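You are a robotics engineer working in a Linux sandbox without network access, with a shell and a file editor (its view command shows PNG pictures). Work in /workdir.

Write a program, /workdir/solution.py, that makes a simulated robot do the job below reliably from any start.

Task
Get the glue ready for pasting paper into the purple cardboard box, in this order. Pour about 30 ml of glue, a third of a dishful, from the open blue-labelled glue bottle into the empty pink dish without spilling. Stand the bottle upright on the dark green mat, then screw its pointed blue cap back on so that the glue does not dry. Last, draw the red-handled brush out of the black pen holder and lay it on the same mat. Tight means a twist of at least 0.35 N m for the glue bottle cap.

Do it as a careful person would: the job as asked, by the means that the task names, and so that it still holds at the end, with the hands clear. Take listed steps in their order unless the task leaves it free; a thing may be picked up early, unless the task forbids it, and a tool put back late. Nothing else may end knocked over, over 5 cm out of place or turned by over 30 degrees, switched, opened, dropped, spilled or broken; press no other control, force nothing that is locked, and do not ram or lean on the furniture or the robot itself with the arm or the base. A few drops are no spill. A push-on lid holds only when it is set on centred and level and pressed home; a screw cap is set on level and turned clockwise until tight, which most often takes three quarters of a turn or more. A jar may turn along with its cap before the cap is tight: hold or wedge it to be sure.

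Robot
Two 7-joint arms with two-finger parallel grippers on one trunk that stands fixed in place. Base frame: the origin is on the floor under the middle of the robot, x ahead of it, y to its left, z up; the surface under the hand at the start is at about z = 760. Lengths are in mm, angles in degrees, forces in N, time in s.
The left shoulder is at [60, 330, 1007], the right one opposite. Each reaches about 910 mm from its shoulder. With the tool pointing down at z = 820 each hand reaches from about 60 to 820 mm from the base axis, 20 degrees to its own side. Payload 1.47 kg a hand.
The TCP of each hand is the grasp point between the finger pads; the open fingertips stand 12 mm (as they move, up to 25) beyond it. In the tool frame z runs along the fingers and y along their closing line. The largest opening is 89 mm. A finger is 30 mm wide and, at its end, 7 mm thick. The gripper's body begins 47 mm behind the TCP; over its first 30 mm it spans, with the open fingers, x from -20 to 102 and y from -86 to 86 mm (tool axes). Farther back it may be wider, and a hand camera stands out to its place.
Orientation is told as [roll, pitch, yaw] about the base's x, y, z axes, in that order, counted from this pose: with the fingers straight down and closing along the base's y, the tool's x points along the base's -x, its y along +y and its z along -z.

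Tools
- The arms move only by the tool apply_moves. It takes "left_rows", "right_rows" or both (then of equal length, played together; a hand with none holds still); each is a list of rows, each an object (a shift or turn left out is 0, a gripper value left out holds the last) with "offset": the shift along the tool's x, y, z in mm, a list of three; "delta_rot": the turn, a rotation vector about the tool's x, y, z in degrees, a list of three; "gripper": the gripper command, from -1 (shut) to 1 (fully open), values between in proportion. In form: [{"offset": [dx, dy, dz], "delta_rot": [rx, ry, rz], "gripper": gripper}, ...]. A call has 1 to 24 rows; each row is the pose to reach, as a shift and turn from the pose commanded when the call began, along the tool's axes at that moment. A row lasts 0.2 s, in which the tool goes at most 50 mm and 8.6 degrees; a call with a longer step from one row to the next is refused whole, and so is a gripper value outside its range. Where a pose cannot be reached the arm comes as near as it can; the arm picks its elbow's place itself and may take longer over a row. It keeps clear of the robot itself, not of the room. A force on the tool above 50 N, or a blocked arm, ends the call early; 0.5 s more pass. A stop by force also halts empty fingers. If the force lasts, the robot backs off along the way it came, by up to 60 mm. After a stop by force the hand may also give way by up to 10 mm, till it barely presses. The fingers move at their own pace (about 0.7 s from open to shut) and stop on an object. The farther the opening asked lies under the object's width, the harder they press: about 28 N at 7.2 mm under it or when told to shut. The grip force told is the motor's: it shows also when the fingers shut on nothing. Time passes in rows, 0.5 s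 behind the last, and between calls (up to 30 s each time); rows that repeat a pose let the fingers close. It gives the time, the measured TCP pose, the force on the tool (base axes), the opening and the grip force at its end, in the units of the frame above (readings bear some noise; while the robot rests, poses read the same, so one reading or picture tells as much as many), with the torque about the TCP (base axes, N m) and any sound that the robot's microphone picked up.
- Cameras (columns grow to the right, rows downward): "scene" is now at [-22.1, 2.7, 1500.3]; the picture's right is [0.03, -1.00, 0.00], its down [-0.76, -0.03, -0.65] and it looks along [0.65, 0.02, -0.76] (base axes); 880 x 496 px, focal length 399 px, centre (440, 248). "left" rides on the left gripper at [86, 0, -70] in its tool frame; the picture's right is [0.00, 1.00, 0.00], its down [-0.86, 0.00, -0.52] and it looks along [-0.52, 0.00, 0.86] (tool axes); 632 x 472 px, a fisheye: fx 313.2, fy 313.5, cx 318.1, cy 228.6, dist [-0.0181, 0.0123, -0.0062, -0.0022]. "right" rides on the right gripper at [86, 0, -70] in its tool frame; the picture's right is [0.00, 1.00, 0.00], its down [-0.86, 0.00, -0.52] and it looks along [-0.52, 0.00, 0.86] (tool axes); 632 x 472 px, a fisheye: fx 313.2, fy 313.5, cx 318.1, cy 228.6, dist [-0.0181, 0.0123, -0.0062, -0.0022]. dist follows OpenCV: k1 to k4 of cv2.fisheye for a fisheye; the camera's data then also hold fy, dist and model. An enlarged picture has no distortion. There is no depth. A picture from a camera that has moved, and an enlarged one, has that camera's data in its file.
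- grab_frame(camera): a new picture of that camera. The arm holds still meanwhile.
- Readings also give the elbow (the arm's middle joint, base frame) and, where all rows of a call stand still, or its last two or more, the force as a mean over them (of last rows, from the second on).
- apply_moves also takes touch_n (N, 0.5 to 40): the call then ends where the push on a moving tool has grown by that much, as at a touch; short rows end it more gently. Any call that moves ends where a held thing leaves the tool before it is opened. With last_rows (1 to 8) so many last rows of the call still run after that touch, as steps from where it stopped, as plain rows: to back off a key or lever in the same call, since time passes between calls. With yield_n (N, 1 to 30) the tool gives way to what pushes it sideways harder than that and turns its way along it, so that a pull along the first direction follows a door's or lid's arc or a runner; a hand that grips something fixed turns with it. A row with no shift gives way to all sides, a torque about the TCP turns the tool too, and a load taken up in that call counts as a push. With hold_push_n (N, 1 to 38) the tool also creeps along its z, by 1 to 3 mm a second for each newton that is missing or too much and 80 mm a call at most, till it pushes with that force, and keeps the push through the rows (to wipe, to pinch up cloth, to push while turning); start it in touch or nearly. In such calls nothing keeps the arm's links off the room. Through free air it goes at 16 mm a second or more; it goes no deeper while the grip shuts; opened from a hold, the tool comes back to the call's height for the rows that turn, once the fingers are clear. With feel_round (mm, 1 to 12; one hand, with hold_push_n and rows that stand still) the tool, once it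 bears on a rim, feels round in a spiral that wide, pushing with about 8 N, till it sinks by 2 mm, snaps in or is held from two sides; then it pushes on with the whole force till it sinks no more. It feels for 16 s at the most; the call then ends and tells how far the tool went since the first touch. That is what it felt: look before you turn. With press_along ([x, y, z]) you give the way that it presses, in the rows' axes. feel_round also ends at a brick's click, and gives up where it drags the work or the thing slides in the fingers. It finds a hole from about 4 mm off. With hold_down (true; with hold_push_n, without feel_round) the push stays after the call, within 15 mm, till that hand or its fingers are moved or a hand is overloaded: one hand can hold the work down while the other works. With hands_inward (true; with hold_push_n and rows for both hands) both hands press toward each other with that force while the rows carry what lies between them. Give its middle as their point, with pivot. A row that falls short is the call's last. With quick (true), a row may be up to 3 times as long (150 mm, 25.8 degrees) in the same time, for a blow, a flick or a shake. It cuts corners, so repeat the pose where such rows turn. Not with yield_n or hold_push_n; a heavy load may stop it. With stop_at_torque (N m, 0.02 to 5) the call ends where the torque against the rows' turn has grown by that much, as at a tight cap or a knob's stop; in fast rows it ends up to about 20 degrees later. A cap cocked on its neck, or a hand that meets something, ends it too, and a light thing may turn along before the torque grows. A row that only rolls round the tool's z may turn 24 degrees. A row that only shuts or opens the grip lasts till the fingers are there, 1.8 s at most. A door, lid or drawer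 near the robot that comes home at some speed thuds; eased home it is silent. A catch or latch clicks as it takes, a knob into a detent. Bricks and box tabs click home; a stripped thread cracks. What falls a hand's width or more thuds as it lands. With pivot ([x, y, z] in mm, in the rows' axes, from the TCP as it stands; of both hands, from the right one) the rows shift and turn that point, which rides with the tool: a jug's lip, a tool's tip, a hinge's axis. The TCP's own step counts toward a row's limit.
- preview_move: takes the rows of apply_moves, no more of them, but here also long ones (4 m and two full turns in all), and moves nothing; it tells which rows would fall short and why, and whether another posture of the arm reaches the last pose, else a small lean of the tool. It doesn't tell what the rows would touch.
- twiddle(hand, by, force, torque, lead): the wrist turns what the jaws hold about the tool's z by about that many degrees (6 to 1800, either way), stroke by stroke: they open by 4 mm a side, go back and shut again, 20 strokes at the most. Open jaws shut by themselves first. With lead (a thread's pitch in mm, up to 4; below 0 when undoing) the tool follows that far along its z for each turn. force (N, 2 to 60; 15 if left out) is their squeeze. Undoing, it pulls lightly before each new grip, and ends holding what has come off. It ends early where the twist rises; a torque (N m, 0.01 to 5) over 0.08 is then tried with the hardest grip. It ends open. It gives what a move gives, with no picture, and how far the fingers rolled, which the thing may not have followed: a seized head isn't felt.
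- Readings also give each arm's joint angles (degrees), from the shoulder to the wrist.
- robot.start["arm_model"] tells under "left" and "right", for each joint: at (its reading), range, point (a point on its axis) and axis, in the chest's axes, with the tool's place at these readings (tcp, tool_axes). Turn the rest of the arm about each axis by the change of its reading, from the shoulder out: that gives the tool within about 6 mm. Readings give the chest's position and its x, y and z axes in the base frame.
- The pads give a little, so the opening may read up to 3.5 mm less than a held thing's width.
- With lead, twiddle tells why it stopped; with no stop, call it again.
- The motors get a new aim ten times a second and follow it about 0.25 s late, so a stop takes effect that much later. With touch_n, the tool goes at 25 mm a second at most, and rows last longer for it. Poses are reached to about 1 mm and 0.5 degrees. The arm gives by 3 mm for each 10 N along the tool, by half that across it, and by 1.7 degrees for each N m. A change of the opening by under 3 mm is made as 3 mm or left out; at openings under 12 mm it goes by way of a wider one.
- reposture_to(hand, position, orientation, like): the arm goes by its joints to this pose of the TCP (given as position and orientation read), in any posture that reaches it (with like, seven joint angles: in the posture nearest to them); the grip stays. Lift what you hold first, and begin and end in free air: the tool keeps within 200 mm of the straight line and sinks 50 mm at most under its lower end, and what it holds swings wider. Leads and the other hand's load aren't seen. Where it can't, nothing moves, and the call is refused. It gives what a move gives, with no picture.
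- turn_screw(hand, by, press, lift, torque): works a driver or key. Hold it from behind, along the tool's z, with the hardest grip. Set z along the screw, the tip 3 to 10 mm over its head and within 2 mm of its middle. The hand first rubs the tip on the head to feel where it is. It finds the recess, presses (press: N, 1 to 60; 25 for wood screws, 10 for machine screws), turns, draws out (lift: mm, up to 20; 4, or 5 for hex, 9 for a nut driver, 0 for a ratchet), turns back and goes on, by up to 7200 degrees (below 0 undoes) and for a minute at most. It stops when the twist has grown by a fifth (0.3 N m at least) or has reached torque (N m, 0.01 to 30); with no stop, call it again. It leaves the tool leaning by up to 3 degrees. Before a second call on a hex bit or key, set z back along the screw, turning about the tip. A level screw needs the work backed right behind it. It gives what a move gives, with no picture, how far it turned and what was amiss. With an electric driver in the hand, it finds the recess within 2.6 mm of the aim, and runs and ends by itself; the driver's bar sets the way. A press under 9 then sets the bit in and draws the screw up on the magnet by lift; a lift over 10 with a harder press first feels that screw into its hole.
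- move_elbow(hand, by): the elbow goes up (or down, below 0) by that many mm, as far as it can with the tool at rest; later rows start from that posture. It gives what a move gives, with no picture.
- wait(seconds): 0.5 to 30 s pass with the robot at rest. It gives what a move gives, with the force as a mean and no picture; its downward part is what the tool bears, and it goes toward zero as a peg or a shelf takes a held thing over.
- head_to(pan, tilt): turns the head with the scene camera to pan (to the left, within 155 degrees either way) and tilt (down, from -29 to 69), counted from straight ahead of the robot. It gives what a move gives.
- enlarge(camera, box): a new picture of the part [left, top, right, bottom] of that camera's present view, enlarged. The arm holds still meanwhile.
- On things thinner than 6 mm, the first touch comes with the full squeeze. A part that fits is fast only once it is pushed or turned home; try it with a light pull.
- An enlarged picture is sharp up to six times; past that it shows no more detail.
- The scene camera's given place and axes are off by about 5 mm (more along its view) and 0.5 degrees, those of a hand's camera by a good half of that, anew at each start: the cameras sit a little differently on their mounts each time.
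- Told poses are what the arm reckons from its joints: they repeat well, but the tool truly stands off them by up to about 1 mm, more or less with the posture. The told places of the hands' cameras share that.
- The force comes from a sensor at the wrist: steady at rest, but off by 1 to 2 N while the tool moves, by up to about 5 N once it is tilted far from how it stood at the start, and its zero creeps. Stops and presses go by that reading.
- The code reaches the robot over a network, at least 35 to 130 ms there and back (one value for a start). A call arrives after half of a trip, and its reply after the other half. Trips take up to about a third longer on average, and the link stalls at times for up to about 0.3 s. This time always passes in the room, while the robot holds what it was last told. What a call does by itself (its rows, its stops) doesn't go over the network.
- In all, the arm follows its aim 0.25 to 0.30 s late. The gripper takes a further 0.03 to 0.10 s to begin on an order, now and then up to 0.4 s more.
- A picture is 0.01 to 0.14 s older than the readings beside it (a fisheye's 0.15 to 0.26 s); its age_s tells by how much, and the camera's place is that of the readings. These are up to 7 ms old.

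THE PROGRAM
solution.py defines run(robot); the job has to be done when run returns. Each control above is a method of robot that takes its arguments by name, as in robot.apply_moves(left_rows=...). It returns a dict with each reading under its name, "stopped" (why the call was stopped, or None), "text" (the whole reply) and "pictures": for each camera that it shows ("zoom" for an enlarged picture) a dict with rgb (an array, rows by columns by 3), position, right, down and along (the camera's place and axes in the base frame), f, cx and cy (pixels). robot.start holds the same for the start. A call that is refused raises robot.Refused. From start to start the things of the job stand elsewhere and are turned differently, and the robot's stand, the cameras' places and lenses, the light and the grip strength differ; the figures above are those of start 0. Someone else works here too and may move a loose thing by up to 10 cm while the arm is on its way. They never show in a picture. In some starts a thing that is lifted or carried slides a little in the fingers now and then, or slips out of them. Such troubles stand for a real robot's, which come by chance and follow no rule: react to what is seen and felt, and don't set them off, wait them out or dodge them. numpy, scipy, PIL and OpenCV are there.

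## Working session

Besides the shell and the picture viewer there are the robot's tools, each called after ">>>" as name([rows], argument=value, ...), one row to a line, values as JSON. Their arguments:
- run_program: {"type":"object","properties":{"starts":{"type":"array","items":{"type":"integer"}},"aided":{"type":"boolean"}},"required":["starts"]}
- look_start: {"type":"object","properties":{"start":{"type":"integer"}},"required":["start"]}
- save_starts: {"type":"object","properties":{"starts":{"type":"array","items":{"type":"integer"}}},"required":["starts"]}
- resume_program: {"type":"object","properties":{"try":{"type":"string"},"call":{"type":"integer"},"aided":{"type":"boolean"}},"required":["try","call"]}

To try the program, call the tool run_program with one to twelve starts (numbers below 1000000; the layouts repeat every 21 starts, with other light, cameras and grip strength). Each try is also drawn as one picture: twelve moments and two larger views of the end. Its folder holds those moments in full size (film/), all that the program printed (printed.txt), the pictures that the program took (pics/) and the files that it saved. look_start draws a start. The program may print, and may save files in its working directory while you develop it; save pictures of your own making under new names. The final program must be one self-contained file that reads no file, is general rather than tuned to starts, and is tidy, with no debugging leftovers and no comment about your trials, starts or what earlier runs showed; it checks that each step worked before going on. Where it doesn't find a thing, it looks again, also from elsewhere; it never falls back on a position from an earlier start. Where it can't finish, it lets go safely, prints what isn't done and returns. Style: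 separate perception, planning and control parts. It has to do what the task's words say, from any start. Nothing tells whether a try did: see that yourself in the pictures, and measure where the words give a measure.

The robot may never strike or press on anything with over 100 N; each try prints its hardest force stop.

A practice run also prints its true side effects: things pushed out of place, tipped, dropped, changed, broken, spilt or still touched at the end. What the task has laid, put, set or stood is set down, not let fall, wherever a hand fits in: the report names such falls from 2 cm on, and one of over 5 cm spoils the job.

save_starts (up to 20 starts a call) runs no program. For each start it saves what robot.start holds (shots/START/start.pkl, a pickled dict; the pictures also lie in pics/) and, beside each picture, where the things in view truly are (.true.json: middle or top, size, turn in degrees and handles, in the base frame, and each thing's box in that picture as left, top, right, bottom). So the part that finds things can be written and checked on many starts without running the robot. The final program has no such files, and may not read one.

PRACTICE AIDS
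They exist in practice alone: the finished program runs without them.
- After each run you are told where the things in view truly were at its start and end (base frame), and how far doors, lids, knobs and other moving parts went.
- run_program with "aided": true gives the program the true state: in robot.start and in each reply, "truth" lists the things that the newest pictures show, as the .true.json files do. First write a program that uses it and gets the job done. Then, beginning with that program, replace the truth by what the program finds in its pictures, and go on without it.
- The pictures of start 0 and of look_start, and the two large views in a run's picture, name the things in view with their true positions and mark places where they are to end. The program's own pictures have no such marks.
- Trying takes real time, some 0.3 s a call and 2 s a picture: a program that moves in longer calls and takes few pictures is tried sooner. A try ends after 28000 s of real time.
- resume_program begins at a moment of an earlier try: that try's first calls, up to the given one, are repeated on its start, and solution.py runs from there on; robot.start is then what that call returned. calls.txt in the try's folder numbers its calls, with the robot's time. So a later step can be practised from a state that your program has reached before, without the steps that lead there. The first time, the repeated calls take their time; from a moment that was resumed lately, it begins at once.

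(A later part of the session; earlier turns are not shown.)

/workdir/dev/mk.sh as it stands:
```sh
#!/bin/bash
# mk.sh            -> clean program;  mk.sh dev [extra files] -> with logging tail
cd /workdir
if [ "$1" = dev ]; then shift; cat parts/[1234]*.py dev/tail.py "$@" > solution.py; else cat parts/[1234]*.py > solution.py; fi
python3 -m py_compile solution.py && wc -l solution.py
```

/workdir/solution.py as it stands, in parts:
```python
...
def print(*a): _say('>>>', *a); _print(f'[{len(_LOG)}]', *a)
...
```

>>> run_program(starts=[56,57,58,59], aided=true)

```text
start 56: the program ran to its end; ended at 458 s after 307 calls; force stops 0; side effects: none; picture: runs/038_start56/film.png
truly, at the start (base frame, mm): glue bottle middle [287.0, -83.0, 834.0], turned 6.0 degrees; mixing dish middle [321.0, 267.0, 777.0], turned 13.0 degrees; craft mat middle [779.0, 136.0, 764.0], turned -90.0 degrees; glue brush middle [816.0, -257.0, 851.0], turned 0.0 degrees; alcohol bottle cap middle [510.0, -340.0, 863.0], turned -100.0 degrees; stirring stick middle [490.0, 210.0, 761.0], turned -93.0 degrees; burnisher middle [555.0, 203.0, 764.0], turned -86.0 degrees; glue bottle cap middle [380.0, -180.0, 781.0], turned -90.0 degrees; alcohol bottle middle [510.0, -340.0, 814.0], turned -100.0 degrees; foam strip middle [614.0, 187.0, 761.0], turned 84.0 degrees; bow middle [489.0, -162.0, 765.0], turned -95.0 degrees; lime paint cap middle [604.0, -227.0, 806.0], turned 140.0 degrees; white paint cap middle [632.0, -229.0, 824.0], turned 130.0 degrees; pen middle [559.0, -264.0, 763.0], turned 164.0 degrees; paint bottle middle [604.0, -227.0, 784.0], turned 140.0 degrees; paint bottle middle [632.0, -229.0, 793.0], turned 130.0 degrees
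truly, at the end (base frame, mm): glue bottle middle [665.0, 86.0, 839.0], turned 82.0 degrees; mixing dish middle [321.0, 267.0, 777.0], turned 13.0 degrees; craft mat middle [779.0, 136.0, 764.0], turned -90.0 degrees; glue brush middle [816.0, -257.0, 851.0], turned 0.0 degrees; alcohol bottle cap middle [510.0, -340.0, 863.0], turned -100.0 degrees; cardboard scrap middle [270.0, -500.0, 762.0], turned -65.0 degrees; alcohol bottle middle [510.0, -340.0, 814.0], turned -100.0 degrees; lid panel middle [544.0, 500.0, 762.0], turned -90.0 degrees
[80] PLACED 0 20 70
[163] PLACED -50 -80 70
[245] PLACED -30 -75 70
[307] ALL PLACEMENTS RECOVERED

start 57: the program ran to its end; ended at 490 s after 309 calls; force stops 0; side effects: none; picture: runs/038_start57/film.png
truly, at the start (base frame, mm): glue bottle middle [398.0, -35.0, 834.0], turned 103.0 degrees; mixing dish middle [358.0, 275.0, 777.0], turned 55.0 degrees; craft mat middle [779.0, 136.0, 764.0], turned -90.0 degrees; glue brush middle [816.0, -257.0, 851.0], turned 0.0 degrees; alcohol bottle cap middle [510.0, -340.0, 863.0], turned -100.0 degrees; glue bottle cap middle [380.0, -180.0, 781.0], turned -90.0 degrees; bow middle [489.0, -162.0, 765.0], turned -95.0 degrees; lime paint cap middle [604.0, -227.0, 806.0], turned 140.0 degrees; alcohol bottle middle [510.0, -340.0, 814.0], turned -100.0 degrees; white paint cap middle [632.0, -229.0, 824.0], turned 130.0 degrees; paint bottle middle [604.0, -227.0, 784.0], turned 140.0 degrees; pen middle [559.0, -264.0, 763.0], turned 164.0 degrees; paint bottle middle [632.0, -229.0, 793.0], turned 130.0 degrees; cardboard offcut middle [649.0, -159.0, 761.0], turned -90.0 degrees; rolled paper middle [672.0, -160.0, 781.0], its own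 corners [[756.0, -118.0, 793.0], [755.0, -173.0, 790.0], [595.0, -213.0, 787.0], [601.0, -174.0, 801.0]], 26% lying open; stirring stick middle [490.0, 210.0, 761.0], turned -93.0 degrees
truly, at the end (base frame, mm): glue bottle middle [666.0, 85.0, 839.0], turned 162.0 degrees; mixing dish middle [358.0, 275.0, 777.0], turned 55.0 degrees; craft mat middle [779.0, 136.0, 764.0], turned -90.0 degrees; glue brush middle [816.0, -257.0, 851.0], turned 0.0 degrees; alcohol bottle cap middle [510.0, -340.0, 863.0], turned -100.0 degrees; cardboard scrap middle [270.0, -500.0, 762.0], turned -65.0 degrees; alcohol bottle middle [510.0, -340.0, 814.0], turned -100.0 degrees; lid panel middle [544.0, 500.0, 762.0], turned -90.0 degrees
[79] PLACED 10 -15 70
[161] PLACED -25 -30 70
[245] PLACED -15 -60 70
[309] ALL PLACEMENTS RECOVERED

start 58: the program ran to its end; ended at 474 s after 310 calls; force stops 0; side effects: none; picture: runs/038_start58/film.png
truly, at the start (base frame, mm): glue bottle middle [410.0, 9.0, 834.0], turned 8.0 degrees; mixing dish middle [370.0, 146.0, 777.0], turned -109.0 degrees; craft mat middle [829.0, 187.0, 764.0], turned -90.0 degrees; glue brush middle [866.0, -206.0, 851.0], turned 0.0 degrees; alcohol bottle cap middle [560.0, -290.0, 863.0], turned -100.0 degrees; glue bottle cap middle [430.0, -130.0, 781.0], turned -90.0 degrees; alcohol bottle middle [560.0, -290.0, 814.0], turned -100.0 degrees; bow middle [539.0, -112.0, 765.0], turned -95.0 degrees; stirring stick middle [540.0, 260.0, 761.0], turned -93.0 degrees; lime paint cap middle [654.0, -177.0, 806.0], turned 140.0 degrees; pen middle [609.0, -214.0, 763.0], turned 164.0 degrees; burnisher middle [605.0, 253.0, 764.0], turned -86.0 degrees; white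 paint cap middle [682.0, -179.0, 824.0], turned 130.0 degrees; paint bottle middle [654.0, -177.0, 784.0], turned 140.0 degrees; cardboard scrap middle [320.0, -450.0, 762.0], turned -65.0 degrees
truly, at the end (base frame, mm): glue bottle middle [717.0, 136.0, 839.0], turned 84.0 degrees; mixing dish middle [370.0, 146.0, 777.0], turned -109.0 degrees; craft mat middle [829.0, 187.0, 764.0], turned -90.0 degrees; glue brush middle [866.0, -206.0, 851.0], turned 0.0 degrees; cardboard scrap middle [320.0, -450.0, 762.0], turned -65.0 degrees; alcohol bottle cap middle [560.0, -290.0, 863.0], turned -100.0 degrees
[80] PLACED -25 -30 70
[162] PLACED -15 -60 70
[247] PLACED 0 20 70
[310] ALL PLACEMENTS RECOVERED

start 59: the program ran to its end; ended at 493 s after 328 calls; force stops 0; side effects: none; picture: runs/038_start59/film.png
truly, at the start (base frame, mm): glue bottle middle [311.0, -28.0, 834.0], turned 86.0 degrees; mixing dish middle [422.0, 147.0, 777.0], turned 43.0 degrees; craft mat middle [779.0, 186.0, 764.0], turned -90.0 degrees; glue brush middle [816.0, -207.0, 851.0], turned 0.0 degrees; alcohol bottle cap middle [510.0, -290.0, 863.0], turned -100.0 degrees; glue bottle cap middle [380.0, -130.0, 781.0], turned -90.0 degrees; stirring stick middle [490.0, 260.0, 761.0], turned -93.0 degrees; alcohol bottle middle [510.0, -290.0, 814.0], turned -100.0 degrees; burnisher middle [555.0, 253.0, 764.0], turned -86.0 degrees; bow middle [489.0, -112.0, 765.0], turned -95.0 degrees; lime paint cap middle [604.0, -177.0, 806.0], turned 140.0 degrees; foam strip middle [614.0, 237.0, 761.0], turned 84.0 degrees; white paint cap middle [632.0, -179.0, 824.0], turned 130.0 degrees; pen middle [559.0, -214.0, 763.0], turned 164.0 degrees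; paint bottle middle [604.0, -177.0, 784.0], turned 140.0 degrees
truly, at the end (base frame, mm): glue bottle middle [666.0, 135.0, 839.0], turned -170.0 degrees; mixing dish middle [422.0, 147.0, 777.0], turned 43.0 degrees; craft mat middle [779.0, 186.0, 764.0], turned -90.0 degrees; glue brush middle [816.0, -207.0, 851.0], turned 0.0 degrees; cardboard scrap middle [270.0, -450.0, 762.0], turned -65.0 degrees; alcohol bottle cap middle [510.0, -290.0, 863.0], turned -100.0 degrees; alcohol bottle middle [510.0, -290.0, 814.0], turned -100.0 degrees; lid panel middle [544.0, 550.0, 762.0], turned -90.0 degrees; glue gun cord middle [539.0, -612.0, 765.0]
[81] PLACED -25 -30 70
[163] PLACED -15 -60 70
[247] PLACED 0 20 70
[317] Trouble: the cap is no longer as it was seen
[328] ALL PLACEMENTS RECOVERED
```

```bash
cd /workdir && for s in 56 57 58 59; do echo == $s; grep -E "PLACED|plan_fetching|shut_on cap|Trouble|find scene cap" runs/038_start$s/dev.txt | sed 's/Pickup(part=CapPart(//; s/width=[0-9.]*, opening=[0-9]*, depth=[0-9]*), //' | cut -c1-150 | tail -n +4; done; tail -12 runs/038_start59/dev.txt | cut -c1-200
```

```text
== 56
[73] shut_on cap 27.6 [ 374.8 -178.   790.4] F [-0.1  0.6  0.1] ([379.0, -180.0, 781.0], 0) 
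[80] >>> PLACED 0 20 70
[88] find scene cap [558.8 -50.6 779.5] FALLEN az 144 true ([546.0, -38.0, 771.0], 115) 
[88] choose plan_fetching_cap: left merit 0.68 (height=40.0, heading=0, lean=0, roll=180, righting=0), -30) [40. 25. -4. 89.  2. 66.  0.] 
[102] shut_on cap 9.6 [531.7 -27.8 788.2] F [0.3 0.5 0.3] ([546.0, -38.0, 771.0], 115) 
[114] find scene cap [ 373.8 -190.8  779.5] FALLEN az 108 true ([371.0, -171.0, 771.0], 115) 
[114] choose plan_fetching_cap: right merit 0.70 (height=8.0, heading=0, lean=32, roll=0, righting=90), 60) [ 91. -17. -44. 135. -39.  80. -42.] 
[129] shut_on cap 27.6 [ 373.6 -173.6  792.2] F [0.3 0.  0.4] ([372.0, -170.0, 771.0], 114) 
[143] find scene cap [ 385.7 -180.4  760. ]  true ([389.0, -178.0, 781.0], 0) 
[156] shut_on cap 27.2 [ 383.9 -176.7  789.1] F [0.2 0.5 0.3] ([389.0, -179.0, 781.0], 0) 
[163] >>> PLACED -50 -80 70
[171] find scene cap [ 513.2 -191.5  774. ] FALLEN az 119 true ([506.0, -171.0, 774.0], 90) 
[171] choose plan_fetching_cap: right merit 0.87 (height=8.0, heading=0, lean=20, roll=0, righting=0), 0) [ 51.   2. -24. 121. -23.  59. -80.] 
[185] shut_on cap 27.6 [ 510.  -176.3  799.4] F [-0.1 -0.1  0.4] ([507.0, -170.0, 775.0], 90) 
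[197] find scene cap [ 389.3 -188.   774. ] FALLEN az 119 true ([383.0, -168.0, 774.0], 90) 
[197] choose plan_fetching_cap: right merit 0.75 (height=8.0, heading=0, lean=32, roll=0, righting=90), -30) [ 89. -19. -41. 138. -44.  76. -50.] 
[212] shut_on cap 27.6 [ 385.9 -170.6  792.5] F [ 0.  -0.4  0.6] ([384.0, -167.0, 775.0], 90) 
[226] find scene cap [ 384.4 -181.3  760. ]  true ([388.0, -179.0, 781.0], 0) 
[238] shut_on cap 27.2 [ 382.7 -177.4  789.8] F [0.2 1.  0.2] ([387.0, -180.0, 781.0], 0) 
[245] >>> PLACED -30 -75 70
[253] find scene cap [ 573.2 -144.5  779.5] FALLEN az 130 true ([563.0, -128.0, 772.0], 119) 
[253] choose plan_fetching_cap: right merit 0.69 (height=40.0, heading=0, lean=0, roll=0, righting=0), 0) [  22.   14.    2.  105.   -0.   62. -107.] 
[267] shut_on cap 9.2 [ 551.2 -113.2  788.7] F [-0.2 -0.3  0.2] ([563.0, -127.0, 772.0], 118) 
[279] find scene cap [ 391.9 -186.4  779.5] FALLEN az 135 true ([382.0, -171.0, 771.0], 115) 
[279] choose plan_fetching_cap: right merit 0.72 (height=8.0, heading=0, lean=32, roll=0, righting=90), 30) [ 87. -28. -39. 145. -52.  73. -59.] 
[293] shut_on cap 27.2 [ 385.1 -172.7  790.9] F [-0.1 -0.2  0.7] ([382.0, -169.0, 772.0], 115) 
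[307] find scene cap [ 399.2 -182.4  760. ]  true ([403.0, -180.0, 781.0], 0) 
== 57
[72] shut_on cap 27.6 [ 376.2 -176.5  790. ] F [ 0.2 -0.2  0.5] ([380.0, -180.0, 781.0], 0) 
[79] >>> PLACED 10 -15 70
[87] find scene cap [ 572.8 -117.3  779.5] FALLEN az 106 true ([571.0, -101.0, 771.0], 115) 
[87] choose plan_fetching_cap: right merit 0.68 (height=40.0, heading=0, lean=0, roll=0, righting=0), 0) [ 29.  19.  -4.  98.   1.  63. -81.] 
[100] shut_on cap 9.6 [566.8 -84.3 787.4] F [ 0.1 -0.5  0.2] ([573.0, -101.0, 771.0], 114) 
[113] find scene cap [ 377.9 -185.8  779.5] FALLEN az 106 true ([377.0, -168.0, 771.0], 115) 
[113] choose plan_fetching_cap: right merit 0.63 (height=8.0, heading=0, lean=32, roll=0, righting=90), 60) [ 92. -15. -45. 134. -37.  80. -42.] 
[128] shut_on cap 27.2 [ 378.1 -171.2  791.5] F [-0.2 -1.   0.4] ([377.0, -167.0, 771.0], 114) 
[142] find scene cap [ 392.6 -184.8  760. ]  true ([396.0, -185.0, 781.0], 0) 
[154] shut_on cap 27.6 [ 392.  -180.8  790.1] F [ 0.1 -0.3  0.5] ([397.0, -184.0, 782.0], 0) 
[161] >>> PLACED -25 -30 70
[169] find scene cap [567.8 -95.2 779.5] FALLEN az 142 true ([556.0, -84.0, 771.0], 115) 
[169] choose plan_fetching_cap: right merit 0.85 (height=8.0, heading=0, lean=20, roll=0, righting=0), -30) [ 44.  13. -13. 109. -20.  53. -99.] 
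[183] shut_on cap 27.6 [561.7 -87.8 791.4] F [ 0.  -0.6  0.5] ([557.0, -83.0, 772.0], 115) 
[196] find scene cap [ 396.2 -189.6  779.5] FALLEN az 112 true ([393.0, -172.0, 771.0], 115) 
[196] choose plan_fetching_cap: right merit 0.67 (height=8.0, heading=0, lean=56, roll=180, righting=90), 90) [101.   3. -48. 130. -44.  85. 139.] 
[211] shut_on cap 27.2 [ 393.4 -173.5  787.8] F [-0.3 -1.1 -0.2] ([393.0, -172.0, 771.0], 115) 
[225] find scene cap [ 409.6 -176.1  760. ]  true ([413.0, -176.0, 781.0], 0) 
[238] shut_on cap 27.2 [ 409.2 -173.9  789.9] F [ 0.3 -1.1  2.1] ([413.0, -177.0, 781.0], 0) 
[245] >>> PLACED -15 -60 70
[253] find scene cap [ 523.8 -161.3  779.5] FALLEN az 90 true ([528.0, -143.0, 771.0], 115) 
[253] choose plan_fetching_cap: right merit 0.69 (height=40.0, heading=0, lean=0, roll=0, righting=0), 0) [ 27.   9.  -3. 111.   1.  60. -67.] 
[268] shut_on cap 9.6 [ 528.2 -125.9  787.8] F [-0.1 -0.9  0. ] ([529.0, -143.0, 771.0], 115) 
[280] find scene cap [ 413.2 -181.6  779.5] FALLEN az 94 true ([416.0, -163.0, 771.0], 115) 
[280] choose plan_fetching_cap: right merit 0.71 (height=8.0, heading=0, lean=32, roll=0, righting=90), 60) [  4.  -0.  36. 123. -26.  78. -45.] 
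[295] shut_on cap 27.2 [ 416.9 -166.8  792.1] F [-0.5 -1.4  0.2] ([417.0, -162.0, 772.0], 116) 
[309] find scene cap [ 431.4 -179.8  760. ]  true ([435.0, -180.0, 781.0], 0) 
== 58
[73] shut_on cap 27.7 [ 426.2 -128.4  789.8] F [-0.2  0.   0.1] ([430.0, -131.0, 781.0], 1) 
[80] >>> PLACED -25 -30 70
[88] find scene cap [668.1  26.8 779.5] FALLEN az -179 true ([642.0, 13.0, 771.0], 115) 
[88] choose plan_fetching_cap: left merit 0.81 (height=40.0, heading=0, lean=0, roll=0, righting=0), -30) [  -9.   70.   90.   63.  -72.   99. -123.] 
[101] shut_on cap 9.5 [630.  28. 787.] F [-0.1  0.   0. ] ([649.0, 29.0, 771.0], 114) 
[115] find scene cap [ 438.8 -138.2  779.5] FALLEN az 146 true ([422.0, -125.0, 771.0], 115) 
[115] choose plan_fetching_cap: right merit 0.71 (height=8.0, heading=0, lean=32, roll=0, righting=90), -60) [ 14. -14.  27. 141. -33.  49. -83.] 
[130] shut_on cap 27.2 [ 426.  -127.3  792.2] F [ 0.6 -1.9 -0.5] ([422.0, -125.0, 771.0], 115) 
[142] find scene cap [ 431.4 -154.1  760. ]  true ([430.0, -151.0, 781.0], 0) 
[155] shut_on cap 27.2 [ 424.9 -149.5  788.9] F [-0.4 -0.1 -0.1] ([429.0, -152.0, 781.0], 1) 
[162] >>> PLACED -15 -60 70
[170] find scene cap [566.6 -29.2 779.5] FALLEN az -14 true ([584.0, -39.0, 771.0], 115) 
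[170] choose plan_fetching_cap: left merit 0.87 (height=8.0, heading=0, lean=-20, roll=180, righting=0), 0) [  40.   19.   -4.  104.  -11.   40. -149.
[185] shut_on cap 30.8 [565.  -30.3 790.2] F [-0.8  0.   0.3] ([585.0, -32.0, 772.0], 114) 
[198] find scene cap [ 426.7 -156.8  779.5] FALLEN az -6 true ([444.0, -156.0, 771.0], 115) 
[198] choose plan_fetching_cap: right merit 0.71 (height=8.0, heading=0, lean=32, roll=0, righting=90), -60) [ 33.  16. -18. 101.  16.  94.  17.] 
[213] shut_on cap 27.2 [ 438.8 -156.   792. ] F [-1.3  2.2  0.1] ([444.0, -156.0, 772.0], 115) 
[227] find scene cap [ 417.2 -140.7  760. ]  true ([416.0, -138.0, 781.0], 0) 
[240] shut_on cap 27.2 [ 411.  -135.5  789.6] F [-0.4  0.1  0.3] ([415.0, -138.0, 781.0], 0) 
[247] >>> PLACED 0 20 70
[255] find scene cap [635.3  11.5 779.5] FALLEN az 144 true ([619.0, 26.0, 771.0], 115) 
[255] choose plan_fetching_cap: left merit 0.67 (height=40.0, heading=0, lean=0, roll=180, righting=0), -30) [29. 31. -1. 79.  1. 70. -8.] 
[269] shut_on cap 10.1 [606.2  35.5 787.4] F [-0.2 -0.2  0.2] ([620.0, 26.0, 771.0], 113) 
[281] find scene cap [ 417.6 -147.1  779.5] FALLEN az 111 true ([409.0, -126.0, 771.0], 115) 
[281] choose plan_fetching_cap: right merit 0.74 (height=8.0, heading=0, lean=56, roll=180, righting=90), 0) [ 67.  11. -13. 119. -42.  88. 139.] 
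[296] shut_on cap 27.2 [ 408.5 -126.3  788.7] F [-1.8 -2.4 -0.8] ([409.0, -126.0, 771.0], 115) 
[310] find scene cap [ 422.9 -154.7  760. ]  true ([421.0, -152.0, 781.0], 0) 
== 59
[74] shut_on cap 27.5 [ 375.6 -127.1  789.6] F [0.3 0.5 0.2] ([380.0, -130.0, 781.0], 0) 
[81] >>> PLACED -25 -30 70
[89] find scene cap [551.7  -9.8 779.5] FALLEN az 178 true ([534.0, -11.0, 771.0], 115) 
[89] choose plan_fetching_cap: left merit 0.71 (height=40.0, heading=0, lean=0, roll=0, righting=0), -30) [  41.   20.   -5.   96.    2.   64. -146.] 
[104] shut_on cap 9.5 [515.7 -10.1 787.2] F [0.  0.  0.2] ([534.0, -11.0, 771.0], 115) 
[116] find scene cap [ 386.7 -128.6  779.5] FALLEN az 153 true ([371.0, -124.0, 771.0], 115) 
[116] choose plan_fetching_cap: left merit 0.69 (height=8.0, heading=0, lean=56, roll=180, righting=90), 60) [  16.    2.   45.  133. -102.   29.  123
[130] shut_on cap 27.5 [ 369.7 -124.   788.9] F [-0.3  0.9  0.1] ([371.0, -125.0, 771.0], 115) 
[144] find scene cap [ 385.7 -118.8  760. ]  true ([387.0, -123.0, 781.0], 0) 
[156] shut_on cap 27.2 [ 382.5 -119.4  789.9] F [0.1 0.1 0.3] ([387.0, -123.0, 781.0], 0) 
[163] >>> PLACED -15 -60 70
[171] find scene cap [597.4 -39.3 779.5] FALLEN az 165 true ([582.0, -36.0, 771.0], 115) 
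[171] choose plan_fetching_cap: left merit 0.68 (height=40.0, heading=0, lean=0, roll=0, righting=0), 0) [  18.   33.   24.   80.  -14.   70. -152.] 
[186] shut_on cap 9.2 [563.3 -31.2 788. ] F [ 0.6 -0.3  0.3] ([582.0, -37.0, 771.0], 115) 
[198] find scene cap [ 393.4 -122.3  779.5] FALLEN az 160 true ([376.0, -120.0, 771.0], 115) 
[198] choose plan_fetching_cap: left merit 0.76 (height=8.0, heading=0, lean=32, roll=0, righting=90), 60) [   8.    6.   52.  125.  -47.   34. -105.]
[213] shut_on cap 27.5 [ 378.7 -118.9  791.8] F [0.1 0.5 0.4] ([377.0, -118.0, 771.0], 115) 
[227] find scene cap [ 392.2 -107.8  760. ]  true ([393.0, -112.0, 781.0], 0) 
[240] shut_on cap 27.2 [ 388.  -109.9  789.1] F [ 0.3 -0.1  0.2] ([393.0, -113.0, 781.0], 0) 
[247] >>> PLACED 0 20 70
[255] find scene cap [580.3  14.4 779.5] FALLEN az 146 true ([566.0, 24.0, 771.0], 115) 
[255] choose plan_fetching_cap: right merit 0.68 (height=40.0, heading=0, lean=0, roll=0, righting=0), 0) [  36.   29.    1.   82.   -0.   69. -109.] 
[270] shut_on cap 9.5 [553.   33.2 788. ] F [-0.2 -0.2 -0.1] ([567.0, 23.0, 772.0], 111) 
[283] find scene cap [ 401.3 -103.8  779.5] FALLEN az 158 true ([384.0, -101.0, 771.0], 115) 
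[283] choose plan_fetching_cap: left merit 0.69 (height=8.0, heading=0, lean=56, roll=180, righting=90), 60) [ 15.  -0.  44. 135. -99.  30. 123.] 
[298] shut_on cap 27.2 [383.4 -99.4 789.2] F [-0.2  0.2  0.6] ([384.0, -100.0, 771.0], 114) 
[312] find scene cap [ 398.1 -103.8  760. ]  true ([399.0, -108.0, 781.0], 0) 
[312] choose plan_fetching_cap: left merit 0.69 (height=8.0, heading=0, lean=56, roll=180, righting=90), 60) [ 15.   1.  44. 135. -99.  30. 123.] 
[317] >>> Trouble: the cap is no longer as it was seen
[328] find scene cap [ 398.1 -103.8  760. ]  true ([399.0, -108.0, 781.0], 0) 
[310] find scene dish [421.1 148.5 760. ]  true ([422.0, 147.0, 777.0], 0) 
[312] find scene cap [ 398.1 -103.8  760. ]  true ([399.0, -108.0, 781.0], 0) 
[312] steps_done 2 t=467.6 
[312] choose plan_fetching_cap: left merit 0.69 (Pickup(part=CapPart(height=8.0, width=27.0, opening=48, depth=14), heading=0, lean=56, roll=180, righting=90), 60) [ 15.   1.  44. 135. -99.  30. 123.]
[317] find left cap [ 398.8 -107.   760. ]  true ([399.0, -108.0, 781.0], 0) 
[317] >>> Trouble: the cap is no longer as it was seen
[325] find scene glue bottle [665.  134.8 765. ]  true ([666.0, 135.0, 839.0], 0) 
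[326] find scene dish [421.4 148.6 760. ]  true ([422.0, 147.0, 777.0], 0) 
[328] find scene cap [ 398.1 -103.8  760. ]  true ([399.0, -108.0, 781.0], 0) 
[328] steps_done 2 t=491.4 
[328] choose plan_cap: left merit 0.71 (-30, -8) [ 61.   5.  -7. 112.  -7.  50.  28.] 
[328] >>> ALL PLACEMENTS RECOVERED
```

```bash
cd /workdir && dev/mk.sh && awk 'length>120{print FILENAME": "FNR": "length}' solution.py; python3 -m pyflakes solution.py 2>&1 | head; python3 - <<'E'
import ast,re
s=open('solution.py').read();t=ast.parse(s)
names=[n.name for n in ast.walk(t) if isinstance(n,(ast.FunctionDef,ast.ClassDef))]+[x.id for n in t.body if isinstance(n,ast.Assign) for tg in n.targets for x in ast.walk(tg) if isinstance(x,ast.Name)]
print('unused:',[n for n in set(names) if len(re.findall(r'\b'+n+r'\b',s))<2])
E
grep -n -E "open\(|pickle|truth|print\(" solution.py; cp solution.py sol_v9.py; rm -rf parts_v9; cp -r parts parts_v9; sed -n '/def blocks/,/^def gripper_balls/p' solution.py
```

```text
1796 solution.py
python3.13: No module named pyflakes
unused: []
1401:                print(f'Trouble: {trouble}')
1434:                    print(f'Trouble while letting go: {trouble}')
1796:    print('Not done: ' + '; '.join(left) if left else 'All steps are done.')
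    def blocks(self, leave_out=()):
        x, y = self.mat[:2, 3]
        blocks = [slab(150, 3000, -3000, 3000, TABLE - 4),
                  Block(-70, 0, 0, 0, 100, 1700),                 # the robot's mast
                  Block(60, 330, 0, 0, 65, 1060), Block(60, -330, 0, 0, 65, 1060),   # and shoulders
                  slab(x + 340, 3000, -3000, 3000, 3000)]         # the wall behind the mat
        if CRAFT_THINGS not in leave_out:
            blocks += [slab(x + ahead, 3000, -3000, y - aside, TABLE + height) for ahead, aside, height in CRAFT_ROOM]
        if self.box_front is not None:
            (front, right), (_, left) = self.box_front
            blocks.append(slab(front - 10, front + 190, right - 15, left + 15, TABLE + 285))
        blocks += [post(foot, 32, 118) for foot in self.bystanders]
        if self.bottle_top is CAP_ON:
            leave_out = (*leave_out, CAP.name)
        sizes = {BOTTLE.name: (BOTTLE_RADIUS + 4, BOTTLE_HEIGHT + 32), CAP.name: (CAP_RADIUS, CAP_HEIGHT),
                 DISH.name: (DISH_RADIUS, DISH_HEIGHT)}
        return blocks + [post(foot, *sizes[name]) for name, foot in self.feet.items() if name not in leave_out]


def gripper_balls(opening):
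```

>>> run_program(starts=[257,258,259,260,261,262,263,264,265,266,267,268])

```text
start 257: the program ran to its end; ended at 415 s after 271 calls; force stops 0; side effects: none; picture: runs/039_start257/film.png
truly, at the start (base frame, mm): glue bottle middle [459.0, 71.0, 834.0], turned -128.0 degrees; mixing dish middle [402.0, 230.0, 777.0], turned -3.0 degrees; craft mat middle [829.0, 137.0, 764.0], turned -90.0 degrees; glue brush middle [866.0, -256.0, 851.0], turned 0.0 degrees; glue bottle cap middle [430.0, -180.0, 781.0], turned -90.0 degrees; alcohol bottle cap middle [560.0, -340.0, 863.0], turned -100.0 degrees; stirring stick middle [540.0, 210.0, 761.0], turned -93.0 degrees; bow middle [539.0, -162.0, 765.0], turned -95.0 degrees; burnisher middle [605.0, 203.0, 764.0], turned -86.0 degrees; alcohol bottle middle [560.0, -340.0, 814.0], turned -100.0 degrees
truly, at the end (base frame, mm): glue bottle middle [710.0, 83.0, 839.0], turned -149.0 degrees; mixing dish middle [402.0, 230.0, 777.0], turned -3.0 degrees; craft mat middle [829.0, 137.0, 764.0], turned -90.0 degrees; glue brush middle [796.0, 36.0, 771.0], turned -52.0 degrees; cardboard scrap middle [320.0, -500.0, 762.0], turned -65.0 degrees; alcohol bottle cap middle [560.0, -340.0, 863.0], turned -100.0 degrees; alcohol bottle middle [560.0, -340.0, 814.0], turned -100.0 degrees
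truly, parts that move: glue gun trigger turns from 0 (shut) to 24 (open) degrees: -0 at the start, -0 to -0 on the way, -0 at the end
Trouble: stopped in row 3 (left hand): the held thing left the tool; the commanded pose is now the measured one
All steps are done.

start 258: the program ran to its end; ended at 365 s after 257 calls; force stops 0; side effects: none; picture: runs/039_start258/film.png
truly, at the start (base frame, mm): glue bottle middle [291.0, -107.0, 834.0], turned -26.0 degrees; mixing dish middle [358.0, 81.0, 777.0], turned -120.0 degrees; craft mat middle [779.0, 136.0, 764.0], turned -90.0 degrees; glue brush middle [816.0, -257.0, 851.0], turned 0.0 degrees; alcohol bottle cap middle [510.0, -340.0, 863.0], turned -100.0 degrees; glue bottle cap middle [380.0, -180.0, 781.0], turned -90.0 degrees; alcohol bottle middle [510.0, -340.0, 814.0], turned -100.0 degrees; bow middle [489.0, -162.0, 765.0], turned -95.0 degrees; lime paint cap middle [604.0, -227.0, 806.0], turned 140.0 degrees; white paint cap middle [632.0, -229.0, 824.0], turned 130.0 degrees; pen middle [559.0, -264.0, 763.0], turned 164.0 degrees; paint bottle middle [604.0, -227.0, 784.0], turned 140.0 degrees; paint bottle middle [632.0, -229.0, 793.0], turned 130.0 degrees; stirring stick middle [490.0, 210.0, 761.0], turned -93.0 degrees; cardboard offcut middle [649.0, -159.0, 761.0], turned -90.0 degrees; rolled paper middle [672.0, -160.0, 781.0], its own corners [[756.0, -118.0, 793.0], [755.0, -173.0, 790.0], [595.0, -213.0, 787.0], [601.0, -174.0, 801.0]], 26% lying open
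truly, at the end (base frame, mm): glue bottle middle [664.0, 90.0, 839.0], turned 44.0 degrees; mixing dish middle [358.0, 81.0, 777.0], turned -120.0 degrees; craft mat middle [779.0, 136.0, 764.0], turned -90.0 degrees; glue brush middle [740.0, 17.0, 771.0], turned -53.0 degrees; alcohol bottle cap middle [510.0, -340.0, 863.0], turned -100.0 degrees; cardboard scrap middle [270.0, -500.0, 762.0], turned -65.0 degrees; alcohol bottle middle [510.0, -340.0, 814.0], turned -100.0 degrees; lid panel middle [544.0, 500.0, 762.0], turned -90.0 degrees
truly, parts that move: glue gun trigger turns from 0 (shut) to 24 (open) degrees: -0 at the start, -0 to -0 on the way, -0 at the end
Trouble: the bottle has slid down in the fingers
All steps are done.

start 259: the program ran to its end; ended at 378 s after 251 calls; force stops 0; side effects: none; picture: runs/039_start259/film.png
truly, at the start (base frame, mm): glue bottle middle [560.0, 40.0, 834.0], turned 33.0 degrees; mixing dish middle [463.0, 258.0, 777.0], turned 64.0 degrees; craft mat middle [829.0, 186.0, 764.0], turned -90.0 degrees; glue brush middle [866.0, -207.0, 851.0], turned 0.0 degrees; glue bottle cap middle [430.0, -130.0, 781.0], turned -90.0 degrees; stirring stick middle [540.0, 260.0, 761.0], turned -93.0 degrees; alcohol bottle cap middle [560.0, -290.0, 863.0], turned -100.0 degrees; burnisher middle [605.0, 253.0, 764.0], turned -86.0 degrees; bow middle [539.0, -112.0, 765.0], turned -95.0 degrees; alcohol bottle middle [560.0, -290.0, 814.0], turned -100.0 degrees; foam strip middle [664.0, 237.0, 761.0], turned 84.0 degrees; lime paint cap middle [654.0, -177.0, 806.0], turned 140.0 degrees; pen middle [609.0, -214.0, 763.0], turned 164.0 degrees; white paint cap middle [682.0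, -179.0, 824.0], turned 130.0 degrees; paint bottle middle [654.0, -177.0, 784.0], turned 140.0 degrees; paint bottle middle [682.0, -179.0, 793.0], turned 130.0 degrees
truly, at the end (base frame, mm): glue bottle middle [717.0, 136.0, 839.0], turned 77.0 degrees; mixing dish middle [463.0, 258.0, 777.0], turned 64.0 degrees; craft mat middle [829.0, 186.0, 764.0], turned -90.0 degrees; glue brush middle [806.0, 28.0, 771.0], turned -83.0 degrees; cardboard scrap middle [320.0, -450.0, 762.0], turned -65.0 degrees; alcohol bottle cap middle [560.0, -290.0, 863.0], turned -100.0 degrees
truly, parts that move: glue gun trigger turns from 0 (shut) to 24 (open) degrees: -0 at the start, -0 to -0 on the way, -0 at the end
All steps are done.

start 260: the program ran to its end; ended at 410 s after 263 calls; force stops 0; side effects: none; picture: runs/039_start260/film.png
truly, at the start (base frame, mm): glue bottle middle [356.0, -182.0, 834.0], turned 170.0 degrees; mixing dish middle [304.0, 189.0, 777.0], turned -40.0 degrees; craft mat middle [829.0, 136.0, 764.0], turned -90.0 degrees; glue brush middle [866.0, -257.0, 851.0], turned 0.0 degrees; alcohol bottle cap middle [560.0, -340.0, 863.0], turned -100.0 degrees; glue bottle cap middle [430.0, -180.0, 781.0], turned -90.0 degrees; alcohol bottle middle [560.0, -340.0, 814.0], turned -100.0 degrees; stirring stick middle [540.0, 210.0, 761.0], turned -93.0 degrees; burnisher middle [605.0, 203.0, 764.0], turned -86.0 degrees; foam strip middle [664.0, 187.0, 761.0], turned 84.0 degrees; bow middle [539.0, -162.0, 765.0], turned -95.0 degrees; cardboard scrap middle [320.0, -500.0, 762.0], turned -65.0 degrees; pen middle [609.0, -264.0, 763.0], turned 164.0 degrees; lime paint cap middle [654.0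, -227.0, 806.0], turned 140.0 degrees; white paint cap middle [682.0, -229.0, 824.0], turned 130.0 degrees; paint bottle middle [654.0, -227.0, 784.0], turned 140.0 degrees
truly, at the end (base frame, mm): glue bottle middle [716.0, 86.0, 839.0], turned -146.0 degrees; mixing dish middle [304.0, 189.0, 777.0], turned -40.0 degrees; craft mat middle [829.0, 136.0, 764.0], turned -90.0 degrees; glue brush middle [779.0, 22.0, 771.0], turned -53.0 degrees; cardboard scrap middle [320.0, -500.0, 762.0], turned -65.0 degrees; alcohol bottle cap middle [560.0, -340.0, 863.0], turned -100.0 degrees; alcohol bottle middle [560.0, -340.0, 814.0], turned -100.0 degrees
truly, parts that move: glue gun trigger turns from 0 (shut) to 24 (open) degrees: -0 at the start, -0 to -0 on the way, -0 at the end
All steps are done.

start 261: the program ran to its end; ended at 344 s after 231 calls; force stops 0; side effects: none; picture: runs/039_start261/film.png
truly, at the start (base frame, mm): glue bottle middle [547.0, -12.0, 834.0], turned -144.0 degrees; mixing dish middle [450.0, 193.0, 777.0], turned -47.0 degrees; craft mat middle [829.0, 136.0, 764.0], turned -90.0 degrees; glue brush middle [866.0, -257.0, 851.0], turned 0.0 degrees; alcohol bottle cap middle [560.0, -340.0, 863.0], turned -100.0 degrees; glue bottle cap middle [430.0, -180.0, 781.0], turned -90.0 degrees; alcohol bottle middle [560.0, -340.0, 814.0], turned -100.0 degrees; bow middle [539.0, -162.0, 765.0], turned -95.0 degrees; lime paint cap middle [654.0, -227.0, 806.0], turned 140.0 degrees; white paint cap middle [682.0, -229.0, 824.0], turned 130.0 degrees; pen middle [609.0, -264.0, 763.0], turned 164.0 degrees; paint bottle middle [654.0, -227.0, 784.0], turned 140.0 degrees; stirring stick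 middle [540.0, 210.0, 761.0], turned -93.0 degrees; paint bottle middle [682.0, -229.0, 793.0], turned 130.0 degrees; cardboard scrap middle [320.0, -500.0, 762.0], turned -65.0 degrees
truly, at the end (base frame, mm): glue bottle middle [713.0, 80.0, 839.0], turned -120.0 degrees; mixing dish middle [450.0, 193.0, 777.0], turned -47.0 degrees; craft mat middle [829.0, 136.0, 764.0], turned -90.0 degrees; glue brush middle [785.0, 29.0, 771.0], turned -54.0 degrees; cardboard scrap middle [320.0, -500.0, 762.0], turned -65.0 degrees; alcohol bottle cap middle [560.0, -340.0, 863.0], turned -100.0 degrees; alcohol bottle middle [560.0, -340.0, 814.0], turned -100.0 degrees
truly, parts that move: glue gun trigger turns from 0 (shut) to 24 (open) degrees: -0 at the start, -0 to -0 on the way, -0 at the end
All steps are done.

start 262: the program ran to its end; ended at 354 s after 239 calls; force stops 0; side effects: none; picture: runs/039_start262/film.png
truly, at the start (base frame, mm): glue bottle middle [445.0, -259.0, 834.0], turned -165.0 degrees; mixing dish middle [318.0, 225.0, 777.0], turned 65.0 degrees; craft mat middle [779.0, 136.0, 764.0], turned -90.0 degrees; glue brush middle [816.0, -257.0, 851.0], turned 0.0 degrees; alcohol bottle cap middle [510.0, -340.0, 863.0], turned -100.0 degrees; alcohol bottle middle [510.0, -340.0, 814.0], turned -100.0 degrees; glue bottle cap middle [380.0, -180.0, 781.0], turned -90.0 degrees; bow middle [489.0, -162.0, 765.0], turned -95.0 degrees; lime paint cap middle [604.0, -227.0, 806.0], turned 140.0 degrees; white paint cap middle [632.0, -229.0, 824.0], turned 130.0 degrees; pen middle [559.0, -264.0, 763.0], turned 164.0 degrees; paint bottle middle [604.0, -227.0, 784.0], turned 140.0 degrees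; cardboard scrap middle [270.0, -500.0, 762.0], turned -65.0 degrees; paint bottle middle [632.0, -229.0, 793.0], turned 130.0 degrees
truly, at the end (base frame, mm): glue bottle middle [665.0, 86.0, 839.0], turned -105.0 degrees; mixing dish middle [318.0, 225.0, 777.0], turned 65.0 degrees; craft mat middle [779.0, 136.0, 764.0], turned -90.0 degrees; glue brush middle [738.0, 28.0, 771.0], turned -54.0 degrees; alcohol bottle cap middle [510.0, -340.0, 863.0], turned -100.0 degrees; cardboard scrap middle [270.0, -500.0, 762.0], turned -65.0 degrees; alcohol bottle middle [510.0, -340.0, 814.0], turned -100.0 degrees; lid panel middle [544.0, 500.0, 762.0], turned -90.0 degrees
truly, parts that move: glue gun trigger turns from 0 (shut) to 24 (open) degrees: -0 at the start, -0 to -0 on the way, -0 at the end
All steps are done.

start 263: the program ran to its end; ended at 453 s after 294 calls; force stops 0; side effects: none; picture: runs/039_start263/film.png
truly, at the start (base frame, mm): glue bottle middle [530.0, 45.0, 834.0], turned 129.0 degrees; mixing dish middle [360.0, -47.0, 777.0], turned -168.0 degrees; craft mat middle [779.0, 136.0, 764.0], turned -90.0 degrees; glue brush middle [816.0, -257.0, 851.0], turned 0.0 degrees; alcohol bottle cap middle [510.0, -340.0, 863.0], turned -100.0 degrees; glue bottle cap middle [380.0, -180.0, 781.0], turned -90.0 degrees; alcohol bottle middle [510.0, -340.0, 814.0], turned -100.0 degrees; bow middle [489.0, -162.0, 765.0], turned -95.0 degrees; lime paint cap middle [604.0, -227.0, 806.0], turned 140.0 degrees; white paint cap middle [632.0, -229.0, 824.0], turned 130.0 degrees; pen middle [559.0, -264.0, 763.0], turned 164.0 degrees; paint bottle middle [604.0, -227.0, 784.0], turned 140.0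 degrees; paint bottle middle [632.0, -229.0, 793.0], turned 130.0 degrees; cardboard offcut middle [649.0, -159.0, 761.0], turned -90.0 degrees; plastic palette middle [652.0, -277.0, 761.0], turned -90.0 degrees; stirring stick middle [490.0, 210.0, 761.0], turned -93.0 degrees
truly, at the end (base frame, mm): glue bottle middle [671.0, 90.0, 839.0], turned 149.0 degrees; mixing dish middle [360.0, -47.0, 777.0], turned -168.0 degrees; craft mat middle [779.0, 136.0, 764.0], turned -90.0 degrees; glue brush middle [735.0, 23.0, 771.0], turned -55.0 degrees; alcohol bottle cap middle [510.0, -340.0, 863.0], turned -100.0 degrees; cardboard scrap middle [270.0, -500.0, 762.0], turned -65.0 degrees; alcohol bottle middle [510.0, -340.0, 814.0], turned -100.0 degrees; lid panel middle [544.0, 500.0, 762.0], turned -90.0 degrees
truly, parts that move: glue gun trigger turns from 0 (shut) to 24 (open) degrees: -0 at the start, -0 to -0 on the way, -0 at the end
Trouble: stopped in row 3 (left hand): the held thing left the tool; the commanded pose is now the measured one
All steps are done.

start 264: the program ran to its end; ended at 419 s after 274 calls; force stops 0; side effects: none; picture: runs/039_start264/film.png
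truly, at the start (base frame, mm): glue bottle middle [526.0, 16.0, 834.0], turned -123.0 degrees; mixing dish middle [369.0, 24.0, 777.0], turned 144.0 degrees; craft mat middle [829.0, 86.0, 764.0], turned -90.0 degrees; glue brush middle [866.0, -307.0, 851.0], turned 0.0 degrees; glue bottle cap middle [430.0, -230.0, 781.0], turned -90.0 degrees; alcohol bottle cap middle [560.0, -390.0, 863.0], turned -100.0 degrees; bow middle [539.0, -212.0, 765.0], turned -95.0 degrees; alcohol bottle middle [560.0, -390.0, 814.0], turned -100.0 degrees; stirring stick middle [540.0, 160.0, 761.0], turned -93.0 degrees; lime paint cap middle [654.0, -277.0, 806.0], turned 140.0 degrees; white paint cap middle [682.0, -279.0, 824.0], turned 130.0 degrees; pen middle [609.0, -314.0, 763.0], turned 164.0 degrees; paint bottle middle [654.0, -277.0, 784.0], turned 140.0 degrees; burnisher middle [605.0, 153.0, 764.0], turned -86.0 degrees; paint bottle middle [682.0, -279.0, 793.0], turned 130.0 degrees; cardboard offcut middle [699.0, -209.0, 761.0], turned -90.0 degrees
truly, at the end (base frame, mm): glue bottle middle [724.0, 36.0, 839.0], turned -136.0 degrees; mixing dish middle [369.0, 24.0, 777.0], turned 144.0 degrees; craft mat middle [829.0, 86.0, 764.0], turned -90.0 degrees; glue brush middle [788.0, -21.0, 771.0], turned -52.0 degrees; cardboard scrap middle [320.0, -550.0, 762.0], turned -65.0 degrees; alcohol bottle cap middle [560.0, -390.0, 863.0], turned -100.0 degrees; alcohol bottle middle [560.0, -390.0, 814.0], turned -100.0 degrees
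truly, parts that move: glue gun trigger turns from 0 (shut) to 24 (open) degrees: -0 at the start, -0 to -0 on the way, -0 at the end
All steps are done.

start 265: the program ran to its end; ended at 353 s after 242 calls; force stops 0; side effects: none; picture: runs/039_start265/film.png
truly, at the start (base frame, mm): glue bottle middle [587.0, 4.0, 834.0], turned 155.0 degrees; mixing dish middle [327.0, -116.0, 777.0], turned -169.0 degrees; craft mat middle [829.0, 136.0, 764.0], turned -90.0 degrees; glue brush middle [866.0, -257.0, 851.0], turned 0.0 degrees; alcohol bottle cap middle [560.0, -340.0, 863.0], turned -100.0 degrees; glue bottle cap middle [430.0, -180.0, 781.0], turned -90.0 degrees; alcohol bottle middle [560.0, -340.0, 814.0], turned -100.0 degrees; bow middle [539.0, -162.0, 765.0], turned -95.0 degrees; stirring stick middle [540.0, 210.0, 761.0], turned -93.0 degrees; lime paint cap middle [654.0, -227.0, 806.0], turned 140.0 degrees; white paint cap middle [682.0, -229.0, 824.0], turned 130.0 degrees; pen middle [609.0, -264.0, 763.0], turned 164.0 degrees; paint bottle middle [654.0, -227.0, 784.0], turned 140.0 degrees; burnisher middle [605.0, 203.0, 764.0], turned -86.0 degrees; paint bottle middle [682.0, -229.0, 793.0], turned 130.0 degrees; cardboard offcut middle [699.0, -159.0, 761.0], turned -90.0 degrees
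truly, at the end (base frame, mm): glue bottle middle [717.0, 87.0, 839.0], turned -175.0 degrees; mixing dish middle [327.0, -116.0, 777.0], turned -169.0 degrees; craft mat middle [829.0, 136.0, 764.0], turned -90.0 degrees; glue brush middle [783.0, 22.0, 771.0], turned -53.0 degrees; cardboard scrap middle [320.0, -500.0, 762.0], turned -65.0 degrees; alcohol bottle cap middle [560.0, -340.0, 863.0], turned -100.0 degrees; alcohol bottle middle [560.0, -340.0, 814.0], turned -100.0 degrees
truly, parts that move: glue gun trigger turns from 0 (shut) to 24 (open) degrees: -0 at the start, -0 to -0 on the way, -0 at the end
All steps are done.

start 266: the program ran to its end; ended at 353 s after 244 calls; force stops 0; side effects: none; picture: runs/039_start266/film.png
truly, at the start (base frame, mm): glue bottle middle [287.0, -83.0, 834.0], turned 6.0 degrees; mixing dish middle [321.0, 267.0, 777.0], turned 13.0 degrees; craft mat middle [779.0, 136.0, 764.0], turned -90.0 degrees; glue brush middle [816.0, -257.0, 851.0], turned 0.0 degrees; alcohol bottle cap middle [510.0, -340.0, 863.0], turned -100.0 degrees; glue bottle cap middle [380.0, -180.0, 781.0], turned -90.0 degrees; alcohol bottle middle [510.0, -340.0, 814.0], turned -100.0 degrees; bow middle [489.0, -162.0, 765.0], turned -95.0 degrees; lime paint cap middle [604.0, -227.0, 806.0], turned 140.0 degrees; white paint cap middle [632.0, -229.0, 824.0], turned 130.0 degrees; pen middle [559.0, -264.0, 763.0], turned 164.0 degrees; paint bottle middle [604.0, -227.0, 784.0], turned 140.0 degrees; stirring stick middle [490.0, 210.0, 761.0], turned -93.0 degrees; paint bottle middle [632.0, -229.0, 793.0], turned 130.0 degrees; burnisher middle [555.0, 203.0, 764.0], turned -86.0 degrees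; cardboard offcut middle [649.0, -159.0, 761.0], turned -90.0 degrees
truly, at the end (base frame, mm): glue bottle middle [668.0, 91.0, 839.0], turned 96.0 degrees; mixing dish middle [321.0, 267.0, 777.0], turned 13.0 degrees; craft mat middle [779.0, 136.0, 764.0], turned -90.0 degrees; glue brush middle [738.0, 18.0, 771.0], turned -53.0 degrees; alcohol bottle cap middle [510.0, -340.0, 863.0], turned -100.0 degrees; cardboard scrap middle [270.0, -500.0, 762.0], turned -65.0 degrees; alcohol bottle middle [510.0, -340.0, 814.0], turned -100.0 degrees; lid panel middle [544.0, 500.0, 762.0], turned -90.0 degrees
truly, parts that move: glue gun trigger turns from 0 (shut) to 24 (open) degrees: -0 at the start, -0 to -0 on the way, -0 at the end
All steps are done.

start 267: the program ran to its end; ended at 362 s after 242 calls; force stops 0; side effects: none; picture: runs/039_start267/film.png
truly, at the start (base frame, mm): glue bottle middle [398.0, -35.0, 834.0], turned 103.0 degrees; mixing dish middle [358.0, 275.0, 777.0], turned 55.0 degrees; craft mat middle [779.0, 136.0, 764.0], turned -90.0 degrees; glue brush middle [816.0, -257.0, 851.0], turned 0.0 degrees; stirring stick middle [490.0, 210.0, 761.0], turned -93.0 degrees; burnisher middle [555.0, 203.0, 764.0], turned -86.0 degrees; glue bottle cap middle [380.0, -180.0, 781.0], turned -90.0 degrees; alcohol bottle cap middle [510.0, -340.0, 863.0], turned -100.0 degrees; foam strip middle [614.0, 187.0, 761.0], turned 84.0 degrees; bow middle [489.0, -162.0, 765.0], turned -95.0 degrees; lime paint cap middle [604.0, -227.0, 806.0], turned 140.0 degrees; alcohol bottle middle [510.0, -340.0, 814.0], turned -100.0 degrees; white paint cap middle [632.0, -229.0, 824.0], turned 130.0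 degrees; paint bottle middle [604.0, -227.0, 784.0], turned 140.0 degrees; pen middle [559.0, -264.0, 763.0], turned 164.0 degrees; paint bottle middle [632.0, -229.0, 793.0], turned 130.0 degrees
truly, at the end (base frame, mm): glue bottle middle [665.0, 91.0, 839.0], turned 164.0 degrees; mixing dish middle [358.0, 275.0, 777.0], turned 55.0 degrees; craft mat middle [779.0, 136.0, 764.0], turned -90.0 degrees; glue brush middle [740.0, 19.0, 771.0], turned -53.0 degrees; alcohol bottle cap middle [510.0, -340.0, 863.0], turned -100.0 degrees; cardboard scrap middle [270.0, -500.0, 762.0], turned -65.0 degrees; alcohol bottle middle [510.0, -340.0, 814.0], turned -100.0 degrees; lid panel middle [544.0, 500.0, 762.0], turned -90.0 degrees
truly, parts that move: glue gun trigger turns from 0 (shut) to 24 (open) degrees: -0 at the start, -0 to -0 on the way, -0 at the end
All steps are done.

start 268: the program ran to its end; ended at 321 s after 227 calls; force stops 0; side effects: none; picture: runs/039_start268/film.png
truly, at the start (base frame, mm): glue bottle middle [410.0, 9.0, 834.0], turned 8.0 degrees; mixing dish middle [370.0, 146.0, 777.0], turned -109.0 degrees; craft mat middle [829.0, 187.0, 764.0], turned -90.0 degrees; glue brush middle [866.0, -206.0, 851.0], turned 0.0 degrees; alcohol bottle cap middle [560.0, -290.0, 863.0], turned -100.0 degrees; glue bottle cap middle [430.0, -130.0, 781.0], turned -90.0 degrees; alcohol bottle middle [560.0, -290.0, 814.0], turned -100.0 degrees; bow middle [539.0, -112.0, 765.0], turned -95.0 degrees; lime paint cap middle [654.0, -177.0, 806.0], turned 140.0 degrees; white paint cap middle [682.0, -179.0, 824.0], turned 130.0 degrees; pen middle [609.0, -214.0, 763.0], turned 164.0 degrees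; paint bottle middle [654.0, -177.0, 784.0], turned 140.0 degrees; paint bottle middle [682.0, -179.0, 793.0], turned 130.0 degrees; cardboard offcut middle [699.0, -109.0, 761.0], turned -90.0 degrees; rolled paper middle [722.0, -109.0, 781.0], its own corners [[806.0, -67.0, 793.0], [805.0, -123.0, 790.0], [645.0, -162.0, 787.0], [651.0, -124.0, 801.0]], 26% lying open; plastic palette middle [702.0, -227.0, 761.0], turned -90.0 degrees
truly, at the end (base frame, mm): glue bottle middle [717.0, 139.0, 839.0], turned 84.0 degrees; mixing dish middle [370.0, 146.0, 777.0], turned -109.0 degrees; craft mat middle [829.0, 187.0, 764.0], turned -90.0 degrees; glue brush middle [806.0, 26.0, 771.0], turned -82.0 degrees; cardboard scrap middle [320.0, -450.0, 762.0], turned -65.0 degrees; alcohol bottle cap middle [560.0, -290.0, 863.0], turned -100.0 degrees
truly, parts that move: glue gun trigger turns from 0 (shut) to 24 (open) degrees: -0 at the start, -0 to -0 on the way, -0 at the end
All steps are done.
```

```bash
cd /workdir && python3 dev/verify.py 039 && cp view/a.png view/end39.png
```

```text
257 pool z [15.5, 15.6, 15.7] -> 30 ml
258 pool z [14.9, 15.0, 15.1] -> 28 ml
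259 pool z [16.2, 16.3, 16.1] -> 32 ml
260 pool z [15.7, 15.6, 15.7] -> 31 ml
261 pool z [16.4, 16.4, 16.3] -> 33 ml
262 pool z [14.8, 14.8, 14.7] -> 28 ml
263 pool z [14.8, 14.7, 14.7] -> 28 ml
264 pool z [15.1, 15.0, 15.2] -> 29 ml
265 pool z [14.8, 14.6, 14.6] -> 27 ml
266 pool z [15.7, 15.6, 15.6] -> 30 ml
267 pool z [14.1, 14.4, 14.0] -> 26 ml
268 pool z [15.1, 14.9, 15.0] -> 28 ml
```

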